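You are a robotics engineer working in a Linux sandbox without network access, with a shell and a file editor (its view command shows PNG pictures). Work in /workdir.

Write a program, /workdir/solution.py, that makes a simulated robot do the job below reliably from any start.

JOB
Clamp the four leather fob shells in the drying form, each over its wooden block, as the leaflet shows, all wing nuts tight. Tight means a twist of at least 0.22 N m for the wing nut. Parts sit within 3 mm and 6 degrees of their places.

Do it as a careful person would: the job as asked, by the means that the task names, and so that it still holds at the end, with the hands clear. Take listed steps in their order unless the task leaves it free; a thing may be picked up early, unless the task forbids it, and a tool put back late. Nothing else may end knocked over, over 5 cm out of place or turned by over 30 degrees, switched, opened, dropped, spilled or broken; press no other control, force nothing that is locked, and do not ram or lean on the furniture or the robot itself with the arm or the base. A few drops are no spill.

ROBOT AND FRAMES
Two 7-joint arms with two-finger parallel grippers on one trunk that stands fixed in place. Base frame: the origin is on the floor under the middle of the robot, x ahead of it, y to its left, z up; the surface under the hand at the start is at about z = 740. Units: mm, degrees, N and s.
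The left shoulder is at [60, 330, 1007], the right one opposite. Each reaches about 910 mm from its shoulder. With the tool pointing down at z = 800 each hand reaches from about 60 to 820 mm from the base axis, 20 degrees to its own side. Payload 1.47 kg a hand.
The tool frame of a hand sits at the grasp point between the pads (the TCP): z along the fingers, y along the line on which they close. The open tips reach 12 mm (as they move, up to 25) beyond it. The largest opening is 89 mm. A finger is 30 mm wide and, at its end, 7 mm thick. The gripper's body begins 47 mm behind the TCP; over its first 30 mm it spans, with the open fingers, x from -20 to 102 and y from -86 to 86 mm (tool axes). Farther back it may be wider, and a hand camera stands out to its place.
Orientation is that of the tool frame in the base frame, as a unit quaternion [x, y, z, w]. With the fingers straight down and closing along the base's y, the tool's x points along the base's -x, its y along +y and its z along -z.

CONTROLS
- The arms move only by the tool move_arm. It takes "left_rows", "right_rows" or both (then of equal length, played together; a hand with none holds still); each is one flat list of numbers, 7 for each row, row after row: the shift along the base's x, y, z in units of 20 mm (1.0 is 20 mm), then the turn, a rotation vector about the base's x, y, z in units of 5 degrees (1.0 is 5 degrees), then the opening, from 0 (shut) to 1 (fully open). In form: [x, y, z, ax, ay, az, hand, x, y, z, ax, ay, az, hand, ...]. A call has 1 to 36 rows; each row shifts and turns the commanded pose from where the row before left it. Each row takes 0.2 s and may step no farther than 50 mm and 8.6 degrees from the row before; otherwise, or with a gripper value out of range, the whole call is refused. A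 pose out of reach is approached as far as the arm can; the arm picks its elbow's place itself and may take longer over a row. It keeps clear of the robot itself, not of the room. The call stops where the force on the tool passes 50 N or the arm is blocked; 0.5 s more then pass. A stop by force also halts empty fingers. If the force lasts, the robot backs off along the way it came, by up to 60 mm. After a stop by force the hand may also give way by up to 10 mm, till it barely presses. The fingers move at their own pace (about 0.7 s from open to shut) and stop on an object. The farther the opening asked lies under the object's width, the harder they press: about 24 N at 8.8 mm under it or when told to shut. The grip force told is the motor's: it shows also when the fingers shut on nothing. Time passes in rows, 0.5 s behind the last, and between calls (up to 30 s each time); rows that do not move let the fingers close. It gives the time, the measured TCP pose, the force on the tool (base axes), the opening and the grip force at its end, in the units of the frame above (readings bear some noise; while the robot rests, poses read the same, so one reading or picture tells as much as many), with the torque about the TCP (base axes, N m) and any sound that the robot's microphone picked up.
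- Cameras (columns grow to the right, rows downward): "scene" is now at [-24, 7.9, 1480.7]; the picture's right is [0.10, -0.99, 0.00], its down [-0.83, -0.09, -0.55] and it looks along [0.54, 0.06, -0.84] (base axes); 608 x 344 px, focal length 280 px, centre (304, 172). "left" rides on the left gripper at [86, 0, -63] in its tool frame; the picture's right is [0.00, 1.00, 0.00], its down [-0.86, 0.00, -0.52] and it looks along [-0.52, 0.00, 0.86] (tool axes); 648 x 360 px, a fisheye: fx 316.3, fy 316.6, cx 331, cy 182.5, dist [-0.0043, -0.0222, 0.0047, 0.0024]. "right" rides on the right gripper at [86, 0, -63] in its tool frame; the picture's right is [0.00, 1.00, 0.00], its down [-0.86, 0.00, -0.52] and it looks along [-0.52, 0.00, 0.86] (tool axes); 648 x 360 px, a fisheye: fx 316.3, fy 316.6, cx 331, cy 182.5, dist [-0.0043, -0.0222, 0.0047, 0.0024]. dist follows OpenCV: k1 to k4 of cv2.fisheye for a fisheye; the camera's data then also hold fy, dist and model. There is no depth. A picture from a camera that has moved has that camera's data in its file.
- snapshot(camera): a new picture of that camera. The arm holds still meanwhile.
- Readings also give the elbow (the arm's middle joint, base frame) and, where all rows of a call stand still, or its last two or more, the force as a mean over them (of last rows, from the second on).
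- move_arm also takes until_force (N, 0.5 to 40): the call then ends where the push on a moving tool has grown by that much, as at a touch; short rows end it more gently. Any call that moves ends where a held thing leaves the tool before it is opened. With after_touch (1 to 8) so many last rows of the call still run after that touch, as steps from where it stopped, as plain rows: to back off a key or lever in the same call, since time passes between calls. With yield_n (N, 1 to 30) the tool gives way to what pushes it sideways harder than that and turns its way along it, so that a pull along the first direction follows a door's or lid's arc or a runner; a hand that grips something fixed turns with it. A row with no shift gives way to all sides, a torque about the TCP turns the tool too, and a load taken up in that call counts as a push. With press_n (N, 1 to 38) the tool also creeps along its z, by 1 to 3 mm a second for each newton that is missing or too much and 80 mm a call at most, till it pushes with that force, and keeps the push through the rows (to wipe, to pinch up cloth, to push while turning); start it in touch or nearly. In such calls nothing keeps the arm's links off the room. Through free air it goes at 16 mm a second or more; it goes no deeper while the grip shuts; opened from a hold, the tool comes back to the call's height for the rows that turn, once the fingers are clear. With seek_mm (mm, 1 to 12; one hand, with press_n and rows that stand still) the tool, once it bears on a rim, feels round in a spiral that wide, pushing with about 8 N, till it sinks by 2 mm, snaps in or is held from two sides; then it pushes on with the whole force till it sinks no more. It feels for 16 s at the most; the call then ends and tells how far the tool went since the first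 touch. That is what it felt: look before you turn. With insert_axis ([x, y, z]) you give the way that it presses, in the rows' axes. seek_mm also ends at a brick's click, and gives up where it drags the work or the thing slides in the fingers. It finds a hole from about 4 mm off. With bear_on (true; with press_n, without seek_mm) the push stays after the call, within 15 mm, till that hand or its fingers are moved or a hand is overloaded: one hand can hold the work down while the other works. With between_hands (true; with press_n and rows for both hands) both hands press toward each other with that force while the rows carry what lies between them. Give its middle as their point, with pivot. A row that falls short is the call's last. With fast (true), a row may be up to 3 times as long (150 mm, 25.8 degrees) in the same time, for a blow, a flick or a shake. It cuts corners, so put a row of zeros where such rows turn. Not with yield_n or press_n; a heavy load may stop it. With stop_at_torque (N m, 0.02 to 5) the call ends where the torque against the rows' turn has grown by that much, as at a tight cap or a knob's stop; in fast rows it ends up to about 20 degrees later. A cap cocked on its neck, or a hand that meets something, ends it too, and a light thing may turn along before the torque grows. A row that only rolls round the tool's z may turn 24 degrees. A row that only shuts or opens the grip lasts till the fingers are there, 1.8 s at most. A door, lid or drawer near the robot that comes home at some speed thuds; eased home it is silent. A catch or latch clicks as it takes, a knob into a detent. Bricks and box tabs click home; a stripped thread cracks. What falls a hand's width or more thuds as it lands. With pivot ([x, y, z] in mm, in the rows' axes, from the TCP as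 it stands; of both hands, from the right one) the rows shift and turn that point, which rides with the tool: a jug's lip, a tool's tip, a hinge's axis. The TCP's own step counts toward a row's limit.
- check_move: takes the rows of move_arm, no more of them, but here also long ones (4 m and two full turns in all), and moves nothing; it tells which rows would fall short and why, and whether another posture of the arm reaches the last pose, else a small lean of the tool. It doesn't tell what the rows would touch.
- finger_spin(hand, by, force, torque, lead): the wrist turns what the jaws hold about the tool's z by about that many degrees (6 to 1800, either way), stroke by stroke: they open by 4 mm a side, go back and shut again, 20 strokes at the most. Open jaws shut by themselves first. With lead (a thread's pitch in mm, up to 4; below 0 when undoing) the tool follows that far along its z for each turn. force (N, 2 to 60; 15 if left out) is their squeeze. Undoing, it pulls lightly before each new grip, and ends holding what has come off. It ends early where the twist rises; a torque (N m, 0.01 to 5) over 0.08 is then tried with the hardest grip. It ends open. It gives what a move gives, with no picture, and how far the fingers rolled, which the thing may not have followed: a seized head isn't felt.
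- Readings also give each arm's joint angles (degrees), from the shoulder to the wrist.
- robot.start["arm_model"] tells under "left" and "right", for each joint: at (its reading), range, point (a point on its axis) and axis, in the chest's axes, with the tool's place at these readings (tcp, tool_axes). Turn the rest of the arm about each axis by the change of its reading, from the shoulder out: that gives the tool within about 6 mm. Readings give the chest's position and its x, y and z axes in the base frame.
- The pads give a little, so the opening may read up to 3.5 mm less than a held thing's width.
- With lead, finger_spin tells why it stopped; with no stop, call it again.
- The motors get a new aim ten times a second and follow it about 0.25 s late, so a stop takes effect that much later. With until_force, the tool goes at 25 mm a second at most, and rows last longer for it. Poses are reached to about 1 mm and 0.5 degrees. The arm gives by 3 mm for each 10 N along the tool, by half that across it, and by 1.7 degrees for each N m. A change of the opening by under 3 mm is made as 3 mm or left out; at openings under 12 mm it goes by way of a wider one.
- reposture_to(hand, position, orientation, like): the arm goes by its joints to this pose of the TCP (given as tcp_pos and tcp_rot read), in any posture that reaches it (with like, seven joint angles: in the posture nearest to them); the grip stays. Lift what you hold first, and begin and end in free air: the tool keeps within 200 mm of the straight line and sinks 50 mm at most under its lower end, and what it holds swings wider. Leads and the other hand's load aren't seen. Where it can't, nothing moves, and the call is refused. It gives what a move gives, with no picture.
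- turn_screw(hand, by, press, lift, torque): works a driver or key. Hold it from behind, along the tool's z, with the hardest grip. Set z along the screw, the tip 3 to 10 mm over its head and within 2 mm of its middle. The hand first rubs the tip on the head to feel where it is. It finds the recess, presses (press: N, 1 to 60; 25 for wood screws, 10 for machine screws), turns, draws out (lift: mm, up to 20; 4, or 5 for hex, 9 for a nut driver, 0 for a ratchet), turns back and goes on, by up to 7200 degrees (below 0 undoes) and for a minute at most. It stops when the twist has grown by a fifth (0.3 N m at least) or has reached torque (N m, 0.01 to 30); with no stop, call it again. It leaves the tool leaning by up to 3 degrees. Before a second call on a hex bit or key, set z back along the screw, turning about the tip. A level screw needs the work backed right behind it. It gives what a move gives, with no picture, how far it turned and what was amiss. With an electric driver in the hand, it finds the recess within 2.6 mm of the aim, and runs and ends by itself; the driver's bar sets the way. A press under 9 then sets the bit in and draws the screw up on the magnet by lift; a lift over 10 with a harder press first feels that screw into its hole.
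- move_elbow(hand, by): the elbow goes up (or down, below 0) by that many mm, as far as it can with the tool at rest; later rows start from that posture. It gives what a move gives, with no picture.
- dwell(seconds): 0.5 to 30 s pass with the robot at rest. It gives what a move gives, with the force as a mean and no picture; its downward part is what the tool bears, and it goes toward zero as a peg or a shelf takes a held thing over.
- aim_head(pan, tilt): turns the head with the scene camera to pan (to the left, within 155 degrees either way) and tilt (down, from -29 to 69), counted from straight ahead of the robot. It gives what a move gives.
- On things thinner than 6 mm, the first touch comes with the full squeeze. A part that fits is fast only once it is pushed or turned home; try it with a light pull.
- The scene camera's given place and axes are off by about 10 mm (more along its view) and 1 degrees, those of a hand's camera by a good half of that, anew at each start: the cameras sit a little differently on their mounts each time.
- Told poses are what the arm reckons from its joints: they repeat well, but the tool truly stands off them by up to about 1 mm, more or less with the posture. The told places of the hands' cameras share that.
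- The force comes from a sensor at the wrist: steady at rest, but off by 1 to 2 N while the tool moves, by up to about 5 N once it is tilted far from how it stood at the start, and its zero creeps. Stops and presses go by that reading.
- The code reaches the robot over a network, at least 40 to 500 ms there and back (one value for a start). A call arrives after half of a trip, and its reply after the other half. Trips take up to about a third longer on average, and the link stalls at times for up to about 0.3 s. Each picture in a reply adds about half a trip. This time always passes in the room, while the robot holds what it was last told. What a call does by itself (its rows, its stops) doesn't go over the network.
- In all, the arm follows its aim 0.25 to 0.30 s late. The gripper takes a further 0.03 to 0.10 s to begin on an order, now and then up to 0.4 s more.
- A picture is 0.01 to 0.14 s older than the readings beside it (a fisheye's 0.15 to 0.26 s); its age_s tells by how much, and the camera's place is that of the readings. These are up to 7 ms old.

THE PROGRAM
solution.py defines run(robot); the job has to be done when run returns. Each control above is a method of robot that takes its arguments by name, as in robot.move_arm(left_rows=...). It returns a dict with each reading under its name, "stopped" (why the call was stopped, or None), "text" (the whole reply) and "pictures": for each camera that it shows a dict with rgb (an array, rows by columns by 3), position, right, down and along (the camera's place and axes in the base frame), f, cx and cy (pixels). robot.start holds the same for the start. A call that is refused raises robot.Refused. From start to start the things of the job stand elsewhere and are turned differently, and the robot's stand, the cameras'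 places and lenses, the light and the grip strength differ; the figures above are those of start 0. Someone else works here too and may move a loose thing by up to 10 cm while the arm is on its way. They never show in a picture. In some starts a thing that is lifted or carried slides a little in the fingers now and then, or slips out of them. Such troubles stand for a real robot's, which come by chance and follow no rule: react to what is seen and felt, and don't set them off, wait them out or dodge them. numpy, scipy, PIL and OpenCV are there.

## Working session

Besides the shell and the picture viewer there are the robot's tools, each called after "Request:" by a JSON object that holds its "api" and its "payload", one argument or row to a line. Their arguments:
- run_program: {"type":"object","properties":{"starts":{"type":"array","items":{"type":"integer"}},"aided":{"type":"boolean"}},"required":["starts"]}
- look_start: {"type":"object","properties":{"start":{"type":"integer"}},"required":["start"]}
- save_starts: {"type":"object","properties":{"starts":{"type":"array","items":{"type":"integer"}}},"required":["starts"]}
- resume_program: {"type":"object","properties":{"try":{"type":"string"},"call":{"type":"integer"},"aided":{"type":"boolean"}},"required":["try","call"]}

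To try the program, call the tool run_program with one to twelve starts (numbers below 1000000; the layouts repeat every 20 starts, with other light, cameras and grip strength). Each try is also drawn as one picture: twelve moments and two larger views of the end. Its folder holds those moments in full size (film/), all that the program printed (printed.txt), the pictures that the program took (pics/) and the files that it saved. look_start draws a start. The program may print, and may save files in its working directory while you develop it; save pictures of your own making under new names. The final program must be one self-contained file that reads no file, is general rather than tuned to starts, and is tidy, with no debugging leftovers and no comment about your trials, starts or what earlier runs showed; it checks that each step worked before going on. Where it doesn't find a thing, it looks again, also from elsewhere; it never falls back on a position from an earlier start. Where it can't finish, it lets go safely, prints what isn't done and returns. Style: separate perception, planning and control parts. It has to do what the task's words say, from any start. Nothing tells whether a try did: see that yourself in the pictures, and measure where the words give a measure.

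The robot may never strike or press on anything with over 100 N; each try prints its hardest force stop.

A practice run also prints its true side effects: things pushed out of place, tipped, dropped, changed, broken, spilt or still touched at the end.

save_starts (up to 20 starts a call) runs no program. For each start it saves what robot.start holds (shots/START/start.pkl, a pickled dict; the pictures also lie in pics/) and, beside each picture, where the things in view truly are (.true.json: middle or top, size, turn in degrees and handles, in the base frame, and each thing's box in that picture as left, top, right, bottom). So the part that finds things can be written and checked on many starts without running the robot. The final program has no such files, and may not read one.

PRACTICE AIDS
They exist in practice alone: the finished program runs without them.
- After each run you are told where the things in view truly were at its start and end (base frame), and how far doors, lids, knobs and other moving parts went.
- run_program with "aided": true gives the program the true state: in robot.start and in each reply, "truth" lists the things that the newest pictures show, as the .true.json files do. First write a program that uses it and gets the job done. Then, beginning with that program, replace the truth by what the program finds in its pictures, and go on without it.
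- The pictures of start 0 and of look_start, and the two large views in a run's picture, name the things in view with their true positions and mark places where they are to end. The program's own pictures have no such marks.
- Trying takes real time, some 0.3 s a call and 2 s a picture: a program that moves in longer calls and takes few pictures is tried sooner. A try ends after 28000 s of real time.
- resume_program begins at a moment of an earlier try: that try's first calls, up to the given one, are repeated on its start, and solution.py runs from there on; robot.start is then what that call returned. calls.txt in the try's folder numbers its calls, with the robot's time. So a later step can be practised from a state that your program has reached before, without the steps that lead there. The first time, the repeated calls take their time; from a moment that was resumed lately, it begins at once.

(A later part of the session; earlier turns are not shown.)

```bash
cd /workdir && ls runs | tail -14 | tr '\n' ' '; cat runs/017_start143/log.txt | cut -c1-200
```

```text
015_start125 015_start131 017_start141 017_start142 017_start143 017_start144 017_start145 017_start146 017_start147 017_start148 017_start149 017_start150 017_start151 017_start154 [0 0] start [422.9, 186.9, 1039.8]
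[1 4]    . reposture l 0 {'hand': 'left'} [408.5 300.  979.6] tw -0.0 ln 0.0 gap 88.8 F [0.2, -0.1, -0.4] T [0.02, 0.03, 0.0] q [  5 -24   0 138   0  66   0] el [ -10  337 1296] sw 1 
[2 7]    . reposture r 0 {'hand': 'right'} [ 408.4 -360.   980. ] tw -0.1 ln 0.2 gap 88.8 F [-0.2, -0.3, -0.1] T [0.05, -0.03, 0.0] q [ -4 -24  -1 138   0  66   0] el [ -11 -326 1296] sw 2 
[3 9]    . aim_head r 0 {'pan': 0, 'tilt': 52} [ 408.6 -359.9  980.2] tw 0.1 ln 0.3 gap 88.8 F [0.0, 0.0, 0.0] T [0.0, 0.0, 0.0] q [ -4 -24  -1 138   0  66   0] el [ -11 -326 1296] sw 2 
[4 9]    . snapshot scene
[5 11]    . reposture l 0 {'hand': 'left'} [408.7 299.9 979.8] tw -0.1 ln 0.0 gap 88.8 F [0.0, 0.1, -0.3] T [-0.02, 0.01, -0.01] q [  5 -24   0 138   0  66   0] el [ -10  337 1296] sw 1 
[6 12]    . reposture r 0 {'hand': 'right'} [ 408.2 -299.1  980.2] tw 0.1 ln 0.5 gap 88.8 F [0.0, -0.4, 0.3] T [0.07, 0.01, 0.0] q [  5 -24   0 138   0  66   0] el [ -11 -336 1296] sw -1 
[6 12] PRINT Stopping, as no hand can look there.
[6 12] == withdraw real 13
[7 13]    . move_arm r 2  [ 409.3 -299.4  980.2] tw 0.2 ln 0.6 gap 88.8 F [-0.2, -0.2, 0.2] T [0.04, -0.03, 0.0] q [  5 -24   0 138   0  66  -1] el [ -10 -336 1296] sw 0 
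[7 13] PRINT Not done: 4 of 4 blocks not fitted.
[7 13] PRINT Not done: 4 of 4 shells not fitted.
[7 13] PRINT Not done: 1 of 1 frame not fitted.
[7 13] PRINT Not done: 4 of 4 washers not fitted.
[7 13] PRINT Not done: 4 of 4 wing nuts not fitted.
[7 13] PRINT Not done: 4 of 4 wing nuts not tightened.
[7 13] END real 13.374084949493408
```

```bash
cd /workdir && grep -v '   \. ' runs/017_start141/log.txt | awk -F'[][ ]' '$2>=215' | grep -v "miss\|bias\|== take\|== insert" | cut -c1-235 | head -90
```

```text
[215 432] form True [-0.  -0.1 -0.4  0. ] [ 479.4 -103.   755.9] yaw -85.6 tilt 0.0 q0.96 v0.20
[215 432] home True square shell [-0.1  0.5 -0.1 -0.1 -0.4  0.1] m0.77  TRUE square leather shell [443.0, -61.0, 765.0] yaw -85.0 tilt 0
[217 434] form True [ 0.4 -0.1 -0.2  0. ] [ 479.8 -103.1  755.7] yaw -85.6 tilt 0.0 q0.94 v0.47
[217 434] home True oval shell [ 1.2  0.4  0.1 -0.3  0.   0.1] m0.74  TRUE oval leather shell [450.0, -152.0, 765.0] yaw -85.0 tilt 0
[217 434] home True square shell [ 0.2  0.5 -0.4 -0.1 -0.5 -0.4] m0.74  TRUE square form block [517.0, -146.0, 763.0] yaw -86.0 tilt 0
[217 434] home True oval shell [-0.5 -0.1  0.  -0.1 -0.4  0.1] m0.76  TRUE oval leather shell [510.0, -56.0, 765.0] yaw 95.0 tilt 0
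[217 434] home True square shell [-0.7  0.5 -0.7  0.4 -0.4  0.1] m0.80  TRUE square form block [442.0, -61.0, 763.0] yaw -86.0 tilt 0
[217 434] == complete real 657
[217 434] == install frame [0. 0.] real 657
[217 434] == examine frame [0. 0.] real 657
[217 434] grasp left [285. -87. 781.] tw -32 ln 0 w 21.0/37 cost 0.7 det 0
[221 439] identify frame c[285.  -87.  759.8] yaw 86.4 tilt 0.0 q0.95 d0.80 v1.00 -> frame c[286.  -88.  759.7] yaw 86.3 tilt 0.0 q0.97 d0.80 v1.00  TRUE clamp frame [286.0, -88.0, 759.0] yaw -94.0 tilt 0
[221 439] grasp left [286.  -88.  780.9] tw -32 ln 0 w 21.0/37 cost 0.6 det 0
[227 450] held [-0.8  0.2  0.2 -0.1 -0.4  0. ] q0.93 d0.80 v0.49 [ 389.8 -102.5  823.9]  TRUE clamp frame [390.0, -103.0, 823.0] yaw -86.0 tilt 1
[227 450] form True [-0.3  0.   0.6 -0. ] [ 479.5 -103.1  756.3] yaw -85.6 tilt 0.0 q0.95 v0.14
[231 457] held [ 0.1  0.   0.  -0.   0.2 -0. ] q0.97 d0.80 v0.49 [ 479.5 -103.3  779.2]  TRUE clamp frame [480.0, -103.0, 778.0] yaw -86.0 tilt 0
[231 457] lower True [ 0.1 -0.2  0.9  0.1 -0.3 -0.2]
[234 461] form True [ 0.3 -0.2  0.5 -0.2] [ 479.8 -103.3  756.7] yaw -85.8 tilt 0.0 q0.85 v0.61
[234 461] home True frame [ 0.1 -0.   0.1 -0.1  0.   0. ] m0.78  TRUE clamp frame [480.0, -104.0, 778.0] yaw -86.0 tilt 0
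[236 463] form True [ 0.1 -0.1 -0.1 -0.1] [ 479.9 -103.4  756.6] yaw -85.9 tilt 0.0 q0.89 v1.00
[236 463] home True frame [-0.  -0.   0.   0.5 -0.1 -0. ] m0.82  TRUE clamp frame [480.0, -104.0, 778.0] yaw -86.0 tilt 0
[236 463] == complete real 701
[236 463] == install washer [108.  45.] real 701
[236 463] == examine washer [108.  45.] real 701
[236 463] grasp right [ 475.7 -339.3  769.2] tw -98 ln 5 w 24.2/40 cost 11.4 det 0
[242 475] identify washer c[ 476.2 -337.7  747.7] yaw 20.3 tilt 4.8 q0.99 d0.86 v1.00 -> washer c[ 474.7 -339.8  755.2] yaw 14.6 tilt 1.9 q0.82 d0.92 v1.00  TRUE brass washer [476.0, -340.0, 756.0] yaw 90.0 tilt 0
[242 475] grasp right [ 475.3 -340.2  776.7] tw -104 ln 2 w 24.2/40 cost 1.7 det 0
[248 487] held [-0.3  0.6 -0.6  1.  -0.2  0.3] q0.79 d0.98 v0.72 [ 530.9 -195.6  808.4]  TRUE brass washer [533.0, -195.0, 809.0] yaw 110.0 tilt 1
[248 487] form True [-0.5 -0.4 -1.2 -0.3] [ 479.3 -103.8  755.4] yaw -86.2 tilt 0.0 q0.90 v0.44
[248 487] stud [-0.3 -0.3 -0. ] q0.76 v1.00
[254 496] held [-0.1 -0.1  0.3  0.1  0.7  0.6] q0.79 d0.62 v0.73 [ 531.7 -208.4  772.6]  TRUE brass washer [533.0, -208.0, 773.0] yaw 110.0 tilt 1
[254 496] lower True [ 0.5  0.4  2.2 -0.6 -0.3 -0.4]
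[257 500] form True [ 0.1 -0.1 -0.2  0.2] [ 479.4 -103.9  755.3] yaw -86.0 tilt 0.0 q0.93 v0.46
[257 500] home True washer [-0.8  0.2 -0.6 -0.2 -0.1 -1.2] m0.78  TRUE brass washer [533.0, -208.0, 771.0] yaw 110.0 tilt 0
[257 500] == install washer [-108.  -45.] real 845
[257 500] == examine washer [-108.  -45.] real 845
[257 500] grasp right [ 410.8 -340.8  770.1] tw -87 ln 1 w 24.1/40 cost 7.2 det 0
[261 505] identify washer c[ 410.6 -341.   748.5] yaw 0.9 tilt 0.8 q0.99 d0.84 v1.00 -> washer c[ 410.6 -340.   755.2] yaw -5.2 tilt 0.9 q0.89 d0.97 v1.00  TRUE brass washer [412.0, -340.0, 756.0] yaw 90.0 tilt 0
[261 505] grasp right [ 410.6 -339.7  776.8] tw -94 ln 1 w 24.1/40 cost 5.3 det 0
[267 516] held [-0.4  0.5  0.1 -0.4 -1.  -0. ] q0.98 d0.98 v0.77 [419.6  11.1 806.8]  TRUE brass washer [421.0, 12.0, 807.0] yaw 129.0 tilt 1
[267 516] form True [-0.7 -0.7  0.5  0.3] [ 478.7 -104.6  755.8] yaw -85.7 tilt 0.0 q0.79 v0.38
[267 516] stud [-0.3  0.2  0. ] q0.72 v1.00
[272 523] held [-0.1  0.   0.   0.  -1.7 -0.3] q0.79 d0.72 v0.77 [425.1   0.1 771.5]  TRUE brass washer [427.0, 0.0, 772.0] yaw 130.0 tilt 1
[272 523] lower True [-0.3  0.3  0.7  1.7  1.   0.5]
[275 527] form True [-0.2 -0.3 -0.1 -0.1] [ 478.5 -104.9  755.8] yaw -85.7 tilt 0.0 q0.83 v0.41
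[277 530] form True [ 1.1  0.7  0.3 -0.2] [ 479.7 -104.2  756.1] yaw -85.9 tilt 0.0 q0.88 v0.94
[277 530] == examine washer [-108.  -45.] real 979
[277 530] grasp right [424.3   1.7 791.8] tw -68 ln 1 w 24.2/40 cost 1.8 det 0
[281 534] identify washer c[424.4   1.5 770.2] yaw 34.1 tilt 0.7 q1.00 d1.00 v1.00 -> None  TRUE brass washer [427.0, 0.0, 771.0] yaw 131.0 tilt 0
[281 534] == survey [424.4   1.5 770.2]
[284 542] spot 
[284 542] spot washer [426.  -2. 764.] t4 m0.84
[284 542] == examine washer [-108.  -45.] real 995
[284 542] grasp right [ 346.1 -340.7  769.1] tw 30 ln 3 w 24.2/40 cost 7.7 det 0
[289 549] identify washer c[ 345.1 -340.8  747.5] yaw -1.7 tilt 2.7 q0.97 d0.72 v1.00 -> washer c[ 347.4 -340.5  755.4] yaw 6.9 tilt 0.5 q0.81 d0.87 v1.00  TRUE brass washer [348.0, -340.0, 756.0] yaw 90.0 tilt 0
[289 549] grasp right [ 347.3 -340.6  777. ] tw 39 ln 1 w 24.2/40 cost 7.4 det 0
[296 564] held [-0.6  0.5 -0.6  0.4 -0.1  0.2] q0.86 d0.79 v0.77 [428.  -12.4 806.8]  TRUE brass washer [429.0, -12.0, 807.0] yaw 147.0 tilt 0
[296 564] form True [-0.6  0.  -0.8  0. ] [ 479.1 -104.2  755.3] yaw -85.9 tilt 0.0 q0.86 v0.44
[296 564] stud [-0.5 -0.3  0. ] q0.63 v1.00
[300 570] held [ 1.4  0.   0.7  0.2 27.2 -0.4] q0.68 d0.80 v0.74 [426.3   1.  774. ]  TRUE brass washer [427.0, 1.0, 775.0] yaw 147.0 tilt 1
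[300 570] lower True [ 0.4  1.9  4.  27.1  2.1  0.7]
[303 574] form True [-0.1  0.   0.2 -0.1] [ 478.9 -104.1  755.4] yaw -86.0 tilt 0.0 q0.94 v0.50
[303 574] home True washer [ 0.6 -0.4  1.6 -0.4 -2.7 -0.6] m0.54  TRUE brass washer [427.0, 0.0, 771.0] yaw 131.0 tilt 0
[303 574] == install washer [108. -45.] real 1099
[303 574] == examine washer [108. -45.] real 1099
[303 574] grasp right [ 278.6 -335.4  766.3] tw -9 ln 2 w 24.2/40 cost 20.6 det 0
[308 583] identify washer c[ 277.9 -335.3  744.8] yaw 19.3 tilt 1.8 q0.85 d0.99 v0.67 -> washer c[ 282.7 -340.6  755.2] yaw 26.2 tilt 0.3 q0.80 d0.84 v1.00  TRUE brass washer [284.0, -340.0, 756.0] yaw 90.0 tilt 0
[308 583] grasp right [ 282.7 -340.5  776.7] tw -1 ln 0 w 24.2/40 cost 11.1 det 0
[314 598] held [-0.4  0.3 -0.1 -0.3  0.7  0.2] q0.95 d0.28 v0.77 [ 429.3 -216.2  806.4]  TRUE brass washer [431.0, -215.0, 807.0] yaw 98.0 tilt 0
[314 598] form True [ 0.3 -0.4 -0.2  0.1] [ 479.3 -104.5  755.3] yaw -85.9 tilt 0.0 q0.91 v0.58
[314 598] stud [ 0.1 -0.1 -0. ] q0.82 v1.00
[320 607] held [-0.1  0.4  0.1  0.4  0.3 -0.2] q0.84 d0.25 v0.77 [ 442.3 -215.8  772.5]  TRUE brass washer [444.0, -215.0, 773.0] yaw 98.0 tilt 1
[320 607] lower True [ 0.2 -0.3  2.3  0.4 -0.4  0.1]
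[323 612] form True [ 0.2 -0.3 -0.1  0.1] [ 479.5 -104.7  755.2] yaw -85.9 tilt 0.0 q0.94 v0.63
[323 612] home True washer [-0.  -0.6 -1.1  0.5 -0.2 -0.5] m0.54  TRUE brass washer [444.0, -215.0, 771.0] yaw 98.0 tilt 0
[323 612] == install washer [-108.   45.] real 1303
[323 612] == examine washer [-108.   45.] real 1303
[323 612] grasp right [425.5  -3.2 785.7] tw 38 ln 4 w 24.2/40 cost 18.2 det 0
[329 623] identify washer c[425.8  -1.9 764.1] yaw 19.4 tilt 3.6 q0.98 d0.80 v0.52 -> washer c[425.8   0.7 772.8] yaw 29.1 tilt 9.8 q0.88 d0.34 v1.00  TRUE brass washer [427.0, 1.0, 771.0] yaw 132.0 tilt 0
[329 623] == survey [ 479.5 -104.7  755.2]
[331 628] spot 
[331 628] spot 
[331 628] == survey [472.3  -5.  755.2]
[333 630] spot 
[333 630] spot washer [425.  -1. 768.] t3 m0.78
[333 630] == survey [ 486.7 -204.5  755.2]
[336 638] spot 
[336 638] spot 
[336 638] == survey [272.8 -19.4 755.2]
[339 645] spot 
```

```bash
cd /workdir; ls; wc -l src/*; cat mk.sh; ls runs | tail -30
```

```text
__pycache__
build.py
core_dev.py
dev.py
e1.py
e2.py
e3.py
explore_lib.py
kin_test.py
lib.py
mk.sh
mont.py
par0.pkl
pics
runs
shots
solution.py
src
src_old
src_v1
src_v2
src_v3
start0
t1.py
t10.py
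t11.py
t12.py
t13.py
t14.py
t15.py
t16.py
t17.py
t18.py
t19.py
t2.py
t20.py
t21.py
t22.py
t23.py
t24.py
t25.py
t3.py
t30.py
t31.py
t32.py
t33.py
t34.py
t35.py
t4.py
t40.py
t5.py
t6.py
t7.py
t8.py
t9.py
v
x
  106 src/a_geometry.py
  267 src/b_shapes.py
  505 src/c_perception.py
  433 src/d_planning.py
  135 src/e_control.py
  630 src/f_job.py
 2076 total
#!/bin/bash
# ./mk.sh            -> final program;  ./mk.sh x/hook.py ... -> with development parts
cd /workdir; cat src/[a-f]_*.py "$@" > solution.py; python3 -m py_compile solution.py && wc -l solution.py
013_start109
013_start110
013_start111
014_start102
014_start105
014_start111
015_start112
015_start113
015_start114
015_start115
015_start116
015_start117
015_start118
015_start119
015_start120
015_start122
015_start125
015_start131
017_start141
017_start142
017_start143
017_start144
017_start145
017_start146
017_start147
017_start148
017_start149
017_start150
017_start151
017_start154
```

```bash
cd /workdir; cat src/a_geometry.py src/b_shapes.py
```

```text
"""Clamp four leather fob shells in the drying form.

The leaflet's order: blocks on their pins, shells over the blocks, clamp frame, washers, wing nuts.
Parts of this file: geometry, shapes, perception, planning, control, the job.
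Units are mm, degrees and N. A pose is a 4 x 4 matrix in the base frame unless said otherwise.
"""
import contextlib
import copy
import functools
import itertools
from dataclasses import dataclass

import cv2
import numpy as np
from scipy.spatial.transform import Rotation

# ======================================================================================
# Geometry
# ======================================================================================

X, Y, Z = np.eye(3)


def turn(axis, degrees):
    return Rotation.from_rotvec(np.radians(degrees) * np.asarray(axis, float)).as_matrix()


def from_rotvec(degrees):
    return cv2.Rodrigues(np.radians(np.asarray(degrees, float)))[0]


def to_rotvec(rotation):
    return np.degrees(Rotation.from_matrix(rotation).as_rotvec())


def pose(place=(0, 0, 0), rotation=None):
    result = np.eye(4)
    result[:3, 3] = place
    if rotation is not None:
        result[:3, :3] = rotation
    return result


def level_pose(x, y, z, yaw=0.0):
    return pose((x, y, z), turn(Z, yaw))


def inverse(T):
    return pose(-T[:3, :3].T @ T[:3, 3], T[:3, :3].T)


def carry(T, points):
    return np.asarray(points, float) @ T[:3, :3].T + T[:3, 3]


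def shifted(T, shift):
    return pose(T[:3, 3] + shift, T[:3, :3])


def nudged(T, step):
    """T shifted by step[:3] and turned about its origin by step[3:], both along the outer axes."""
    return pose(T[:3, 3] + step[:3], from_rotvec(step[3:6]) @ T[:3, :3])


def difference(to, start):
    """The step that takes start to `to`, as nudged() reads it."""
    return np.r_[to[:3, 3] - start[:3, 3], to_rotvec(to[:3, :3] @ start[:3, :3].T)]


def norm(vector):
    return float(np.linalg.norm(vector))


def unit(vectors):
    return np.divide(vectors, np.linalg.norm(vectors, axis=-1, keepdims=True) + 1e-12)


def wrap(degrees):
    return (degrees + 180.0) % 360.0 - 180.0


def azimuth(vector):
    return float(np.degrees(np.arctan2(vector[1], vector[0])))


def heading_vector(degrees):
    return turn(Z, degrees)[:, 0]


def angle_between(a, b):
    return float(np.degrees(np.arccos(np.clip(unit(a) @ unit(b), -1, 1))))


def tilt(T):
    return angle_between(T[:3, 2], Z)


def swing(a, b):
    """The smallest rotation that takes direction a to direction b."""
    return turn(unit(np.cross(a, b) + 1e-6 * X), angle_between(a, b))


def apart(A, B):
    """Level distance between two poses."""
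    return norm(A[:2, 3] - B[:2, 3])



# ======================================================================================
# Shapes: what the parts look like and where they belong
# ======================================================================================

# Kinds of edge: a body's outline, the rim of a bright face, an engraved line, a corner of polished metal,
# a dark hole, a shaded wall.
OUTLINE, RIM, LINE, GLINT, HOLE, SHADE = range(6)


def outline(circles, grow=0.0, step=2.5):
    """Points and outward normals round the convex hull of circles (x, y, r), given anticlockwise."""
    circles = np.array(circles, float)
    sides = [0.0]
    if len(circles) > 1:
        runs = np.roll(circles, -1, 0) - circles
        sides = np.arctan2(runs[:, 1], runs[:, 0]) - np.arccos(-runs[:, 2] / np.hypot(runs[:, 0], runs[:, 1]))
    points, normals = [], []
    for i, (x, y, r) in enumerate(circles):
        sweep = (sides[i] - sides[i - 1]) % (2 * np.pi) or 2 * np.pi
        count = int(max(sweep * r / step, sweep * 3) + 1)
        angles = sides[i - 1] + sweep * (np.arange(count) + 0.5) / count
        normals.append(np.c_[np.cos(angles), np.sin(angles)])
        points.append((x, y) + (r + grow) * normals[-1])
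        if len(circles) > 1:
            side = np.array([np.cos(sides[i]), np.sin(sides[i])])
            ends = [c[:2] + (c[2] + grow) * side for c in (circles[i], circles[(i + 1) % len(circles)])]
            count = int(norm(ends[1] - ends[0]) / step + 1)
            points.append(np.linspace(*ends, 2 * count + 1)[1::2])
            normals.append(np.tile(side, (count, 1)))
    return np.vstack(points), np.vstack(normals)


def oblong(length, width, radius):
    corners = ((1, 1), (-1, 1), (-1, -1), (1, -1))
    return [(i * (length / 2 - radius), j * (width / 2 - radius), radius) for i, j in corners]


def disc(radius, x=0.0, y=0.0):
    return [(x, y, radius)]


def placed(circles, T):
    return [(*carry(T, (x, y, 0))[:2], r) for x, y, r in circles]


def at_height(points, z):
    return np.c_[points, np.full(len(points), z)]


def solid(circles, profile):
    """A convex body as a stack of outlines; the profile lists (height, growth)."""
    return np.vstack([at_height(outline(circles, grow)[0], z) for z, grow in profile])


def box(xs, ys, zs, step=1000.0):
    """The corners of a box, or points all through it at about the given step."""
    runs = [np.linspace(low, high, int(np.ceil((high - low) / step)) + 1) for low, high in (xs, ys, zs)]
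    return np.array(list(itertools.product(*runs)))


def domed(bottom, top, fillet, grow=0.0):
    angles = np.radians([0, 20, 40, 60, 75, 90])
    return [(bottom, grow)] + [(top - fillet * (1 - np.sin(a)), grow - fillet * (1 - np.cos(a))) for a in angles]


def mark(circles, z, style, grow=0.0, face=1, cut_out=False, step=2.5, axes=np.eye(3)):
    """An edge round a flat face, as rows of point, outward direction, the face's normal, and style."""
    points, normals = outline(circles, grow, step)
    vectors = at_height(points, z), at_height(-normals if cut_out else normals, 0), at_height(0 * points, face)
    return np.column_stack([rows @ axes.T for rows in vectors] + [np.full(len(points), style)])


@dataclass(eq=False)
class Shape:
    """Convex bodies, the edges that show on them, and how the thing lies and is held."""

    name: str
    colour: np.ndarray
    bodies: list
    marks: list = ()
    drawn: list = None  # The bodies whose outlines show; all, if left out.
    dome: np.ndarray = None  # A body that shows dark against the others too.
    sunk_to: float = -np.inf  # No outline shows below this height.
    period: float = 360  # It looks the same after this turn about its z.
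    usual_sides: tuple = ((0, 0, -1),)  # The sides on which it is laid out,
    other_sides: tuple = ()  # and those on which it may land.
    topple: float = 70  # Let go at this tilt or less, it falls upright.
    waist: tuple = (0, 0, 0)  # The point between the pads,
    grip_height: float = 0  # the height of the fingertips over its foot,
    closings: tuple = ((90, 0),)  # and the headings along which the fingers may close, with their costs.

    def __post_init__(self):
        self.drawn = self.bodies if self.drawn is None else self.drawn
        self.marks = np.vstack([np.zeros((0, 10)), *self.marks])
        self.points = np.vstack(self.bodies)
        self.middle = (self.points.min(0) + self.points.max(0)) / 2
        self.radius = np.linalg.norm(self.points[:, :2], axis=1).max()

    def bottom(self, T):
        return carry(T, self.points)[:, 2].min()

    def centre(self, T):
        return carry(T, self.middle)

    def resting(self, rotation, level, place=(0, 0)):
        """The pose in which the shape, so turned, rests on that level with its middle over the place."""
        T = pose(-rotation @ self.middle, rotation)
        return shifted(T, (place[0], place[1], level - self.bottom(T)))

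    def twins(self, T):
        """The poses in which the shape looks just as it does at T."""
        return [T @ level_pose(0, 0, 0, yaw) for yaw in np.arange(0, 360, self.period)]

    def twin_nearest(self, T, other):
        return max(self.twins(T), key=lambda twin: twin[:3, 0] @ other[:3, 0])


# Colours are (log red / green, log green / blue), counted from the colour of the mat.
MAT, GREY, WOOD, TAN, BROWN, BRASS = np.array(
    [(0, 0), (0.19, -0.14), (0.37, 0.21), (0.38, 0.14), (0.54, 0.10), (0.43, 0.62)])

FOOTPRINT = {"square": oblong(52, 33, 7), "oval": [(-10.0, 0, 17.4), (16.6, 0, 13.0)]}
PIN_OFFSET = {"square": 10.0, "oval": 15.0}
PERIOD = {"square": 180, "oval": 360}
WAIST = {"square": (0, 0, 7), "oval": (-8, 0, 7)}
LONG_SIDES = {"square": ((0, 1, 0),), "oval": ((0.17, 1, 0), (0.17, -1, 0))}

# The origin of the base is in the middle of its top face, that of every other shape in its underside.
BASE_THICKNESS, FLANGE, FRAME_THICKNESS, WASHER_THICKNESS = 16.0, 3.0, 10.0, 4.0
PIN_RADIUS, PIN_HEIGHT, STUD_HEIGHT, BLOCK_HEIGHT, SHELL_HEIGHT = 2.6, 10.0, 29.2, 14.0, 17.0
HUB_RADIUS, HUB_HEIGHT, WING_SPAN, WING_THICKNESS, LEAD_IN, THREAD_PITCH = 8.3, 11.0, 38.0, 3.4, 5.0, 1.25
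FRAME_TOP = FLANGE + FRAME_THICKNESS
WASHER_TOP = FRAME_TOP + WASHER_THICKNESS
SEATS = [("oval", level_pose(44, -34, 0)), ("square", level_pose(45, 34, 0)),
         ("oval", level_pose(-44, 34, 0, 180)), ("square", level_pose(-45, -34, 0))]
STUDS = [(108, 45), (-108, -45), (108, -45), (-108, 45)]


def block_shape(form):
    marks = [mark(disc(3.1, x), z, HOLE, face=face, step=1.0)
             for x in (-PIN_OFFSET[form], PIN_OFFSET[form]) for z, face in ((BLOCK_HEIGHT, 1), (0, -1))]
    return Shape(form + " block", WOOD, [solid(FOOTPRINT[form], domed(0, BLOCK_HEIGHT, 5.3))], marks,
                 period=PERIOD[form], other_sides=((0, 0, 1), *LONG_SIDES[form]),
                 waist=WAIST[form], grip_height=3.5, closings=((90, 0), (0, 3)))


def shell_shape(form):
    flange = solid(FOOTPRINT[form], [(0, 13.1), (FLANGE, 13.1)])
    dome = solid(FOOTPRINT[form], [(FLANGE, 4.3)] + domed(FLANGE, SHELL_HEIGHT, 8.0, 3.0))
    hollow = mark(FOOTPRINT[form], 0, HOLE, grow=0.5, face=-1)
    return Shape(form + " shell", BROWN if form == "square" else TAN, [flange, dome], [hollow], dome=dome,
                 period=PERIOD[form], other_sides=((0, 0, 1),), topple=73,
                 waist=WAIST[form], grip_height=1.0, closings=((90, 0), (0, 3)))


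def stud_body(x, y):
    return solid(disc(3.9, x, y), [(0, 0), (STUD_HEIGHT - 0.8, 0), (STUD_HEIGHT, -0.7)])


def base_shape():
    plate = oblong(260, 150, 0.3)
    pins = [solid(placed(disc(PIN_RADIUS, x), seat), domed(0, PIN_HEIGHT, 1.5))
            for form, seat in SEATS for x in (-PIN_OFFSET[form], PIN_OFFSET[form])]
    marks = [mark(plate, 0, RIM, step=3.0)] + [mark(placed(FOOTPRINT[form], seat), 0, LINE) for form, seat in SEATS]
    bodies = [solid(plate, [(-BASE_THICKNESS, 0), (0, 0)])] + pins + [stud_body(x, y) for x, y in STUDS]
    return Shape("base", GREY, bodies, marks, drawn=pins, period=180)


def frame_shape():
    plate, top = oblong(250, 135, 7.7), FRAME_THICKNESS
    knob = solid(disc(10.5), [(top, -2), (top + 13, 0), (top + 28, 0)])
    marks = [mark(plate, top, RIM, step=3.0)]
    marks += [mark(placed(FOOTPRINT[form], seat), top, RIM, grow=4.6, cut_out=True) for form, seat in SEATS]
    marks += [mark(disc(4.6, x, y), top, RIM, cut_out=True) for x, y in STUDS]
    return Shape("frame", GREY, [solid(plate, [(0, 0), (top, 0)]), knob], marks, drawn=[], period=180,
                 grip_height=top + 5, closings=((90, 0), (60, 2), (120, 2), (0, 4)))


def washer_shape():
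    body = solid(disc(12.1), [(0, -0.4), (0.5, 0), (WASHER_THICKNESS - 0.5, 0), (WASHER_THICKNESS, -0.4)])
    holes = [mark(disc(4.5), z, HOLE, face=face, step=1.0) for z, face in ((WASHER_THICKNESS, 1), (0, -1))]
    return Shape("washer", BRASS, [body], holes, period=30, grip_height=-1.5,
                 closings=tuple((heading, 0) for heading in range(0, 180, 30)))


def nut_shape():
    wing = np.array([(7, 3.2), (10.6, 3.2), (17.3, 9.8), (19, 13), (19, 19.4), (16.6, 22), (12.4, 22),
                     (10.4, 20.5), (6.4, 11.5)])
    half = WING_THICKNESS / 2
    wings = [np.vstack([np.c_[side * wing[:, 0], np.full(len(wing), y), wing[:, 1]] for y in (-half, half)])
             for side in (-1, 1)]
    hub = solid(disc(HUB_RADIUS), [(0, 0), (HUB_HEIGHT, -0.2)])
    ends = [mark(disc(radius), z, GLINT, face=face, cut_out=radius < 5, step=1.2)
            for radius in (4.3, HUB_RADIUS - 0.3) for z, face in ((HUB_HEIGHT - 0.3, 1), (0, -1))]
    flanks = np.vstack([mark(at_height(wing, 0), half * face, GLINT, face=face, axes=turn(Z, yaw) @ turn(X, 90))
                        for face in (1, -1) for yaw in (0, 180)])
    marks = ends + [flanks[np.abs(flanks[:, 0]) > HUB_RADIUS]]
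    return Shape("wing nut", GREY, [hub] + wings, marks, period=180,
                 usual_sides=((0, 0, -1), (0, 1, 0), (0, 1, 0.6)), other_sides=((0, 0, 1),), topple=28,
                 waist=(0, 0, 16), grip_height=8.0, closings=((0, 0),))


def leaflet_shape():
    """A sheet that leans back on a prop; the origin is in the middle of its foot, and x points behind it."""
    half, run, height, depth = 212, 153, 265, 205
    sheet = np.array([(x, y, z) for y in (-half, half) for x, z in ((0, 0), (run, height))], float)
    slices = [box((run * low, depth), (-half, half), (height * low, height * (low + 0.025)))
              for low in np.arange(0, 1, 0.025)]
    return Shape("leaflet", GREY, slices, drawn=[sheet])


BLOCK = {form: block_shape(form) for form in FOOTPRINT}
SHELL = {form: shell_shape(form) for form in FOOTPRINT}
BASE, FRAME, WASHER, NUT, LEAFLET = base_shape(), frame_shape(), washer_shape(), nut_shape(), leaflet_shape()
STUD = Shape("stud", GREY, [stud_body(0, 0)], [mark(disc(3.2), STUD_HEIGHT, OUTLINE, step=1.0)], sunk_to=WASHER_TOP + 2)
FITTINGS = Shape("pins and studs", GREY, BASE.bodies[1:])
SMALL_PARTS = [*BLOCK.values(), *SHELL.values(), WASHER, NUT]


@dataclass(eq=False)
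class Place:
    """Where a part belongs in the base's frame, and how far over that it meets what guides it."""

    shape: Shape
    pose: np.ndarray
    entry: float
    on_stud: bool = False

    def poses(self):
        return (WASHER if self.on_stud else self.shape).twins(self.pose)


STEPS = {
    "blocks": [Place(BLOCK[form], seat, PIN_HEIGHT) for form, seat in SEATS],
    "shells": [Place(SHELL[form], seat, BLOCK_HEIGHT) for form, seat in SEATS],
    "frame": [Place(FRAME, level_pose(0, 0, FLANGE), STUD_HEIGHT - FLANGE)],
    "washers": [Place(WASHER, level_pose(x, y, FRAME_TOP), STUD_HEIGHT - FRAME_TOP, True) for x, y in STUDS],
    "wing nuts": [Place(NUT, level_pose(x, y, STUD_HEIGHT - LEAD_IN), LEAD_IN, True) for x, y in STUDS],
}

FULL_GAP = 88.8


def fingertip(gap):
    """How far the tips reach beyond the TCP: the fingers swing on arms."""
    return float(np.interp(gap, (0, 18, 27, 40, 53, 71, 89), (24.4, 25.2, 25.0, 24.1, 22.5, 18.3, 12.3)))


@functools.lru_cache(None)
def finger_bodies(gap, step=1000.0):
    """The two fingers in the tool frame."""
    tip, half = fingertip(gap), gap / 2
    finger = [box((-15, 15), (half, half + 7), (tip - 24, tip), step),
              box((-15, 15), (half, half + 13), (tip - 52, tip - 22), 2 * step),
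              box((-18, 18), (max(half - 12, 0), half + 24), (-50, tip - 50), 3 * step)]
    return finger + [body * (1, -1, 1) for body in finger]


def finger_points(gap):
    return np.vstack(finger_bodies(round(gap), 5.0))


# The hand behind its fingers, in the tool frame: linkage, camera, palm and wrist.
HAND_POINTS = np.vstack([box((-20, 20), (-78, 78), (-85, -47), 16), box((62, 102), (-24, 24), (-90, -47), 12),
                         box((-42, 42), (-68, 68), (-150, -85), 22), box((-50, 50), (-50, 50), (-300, -150), 25)])
```

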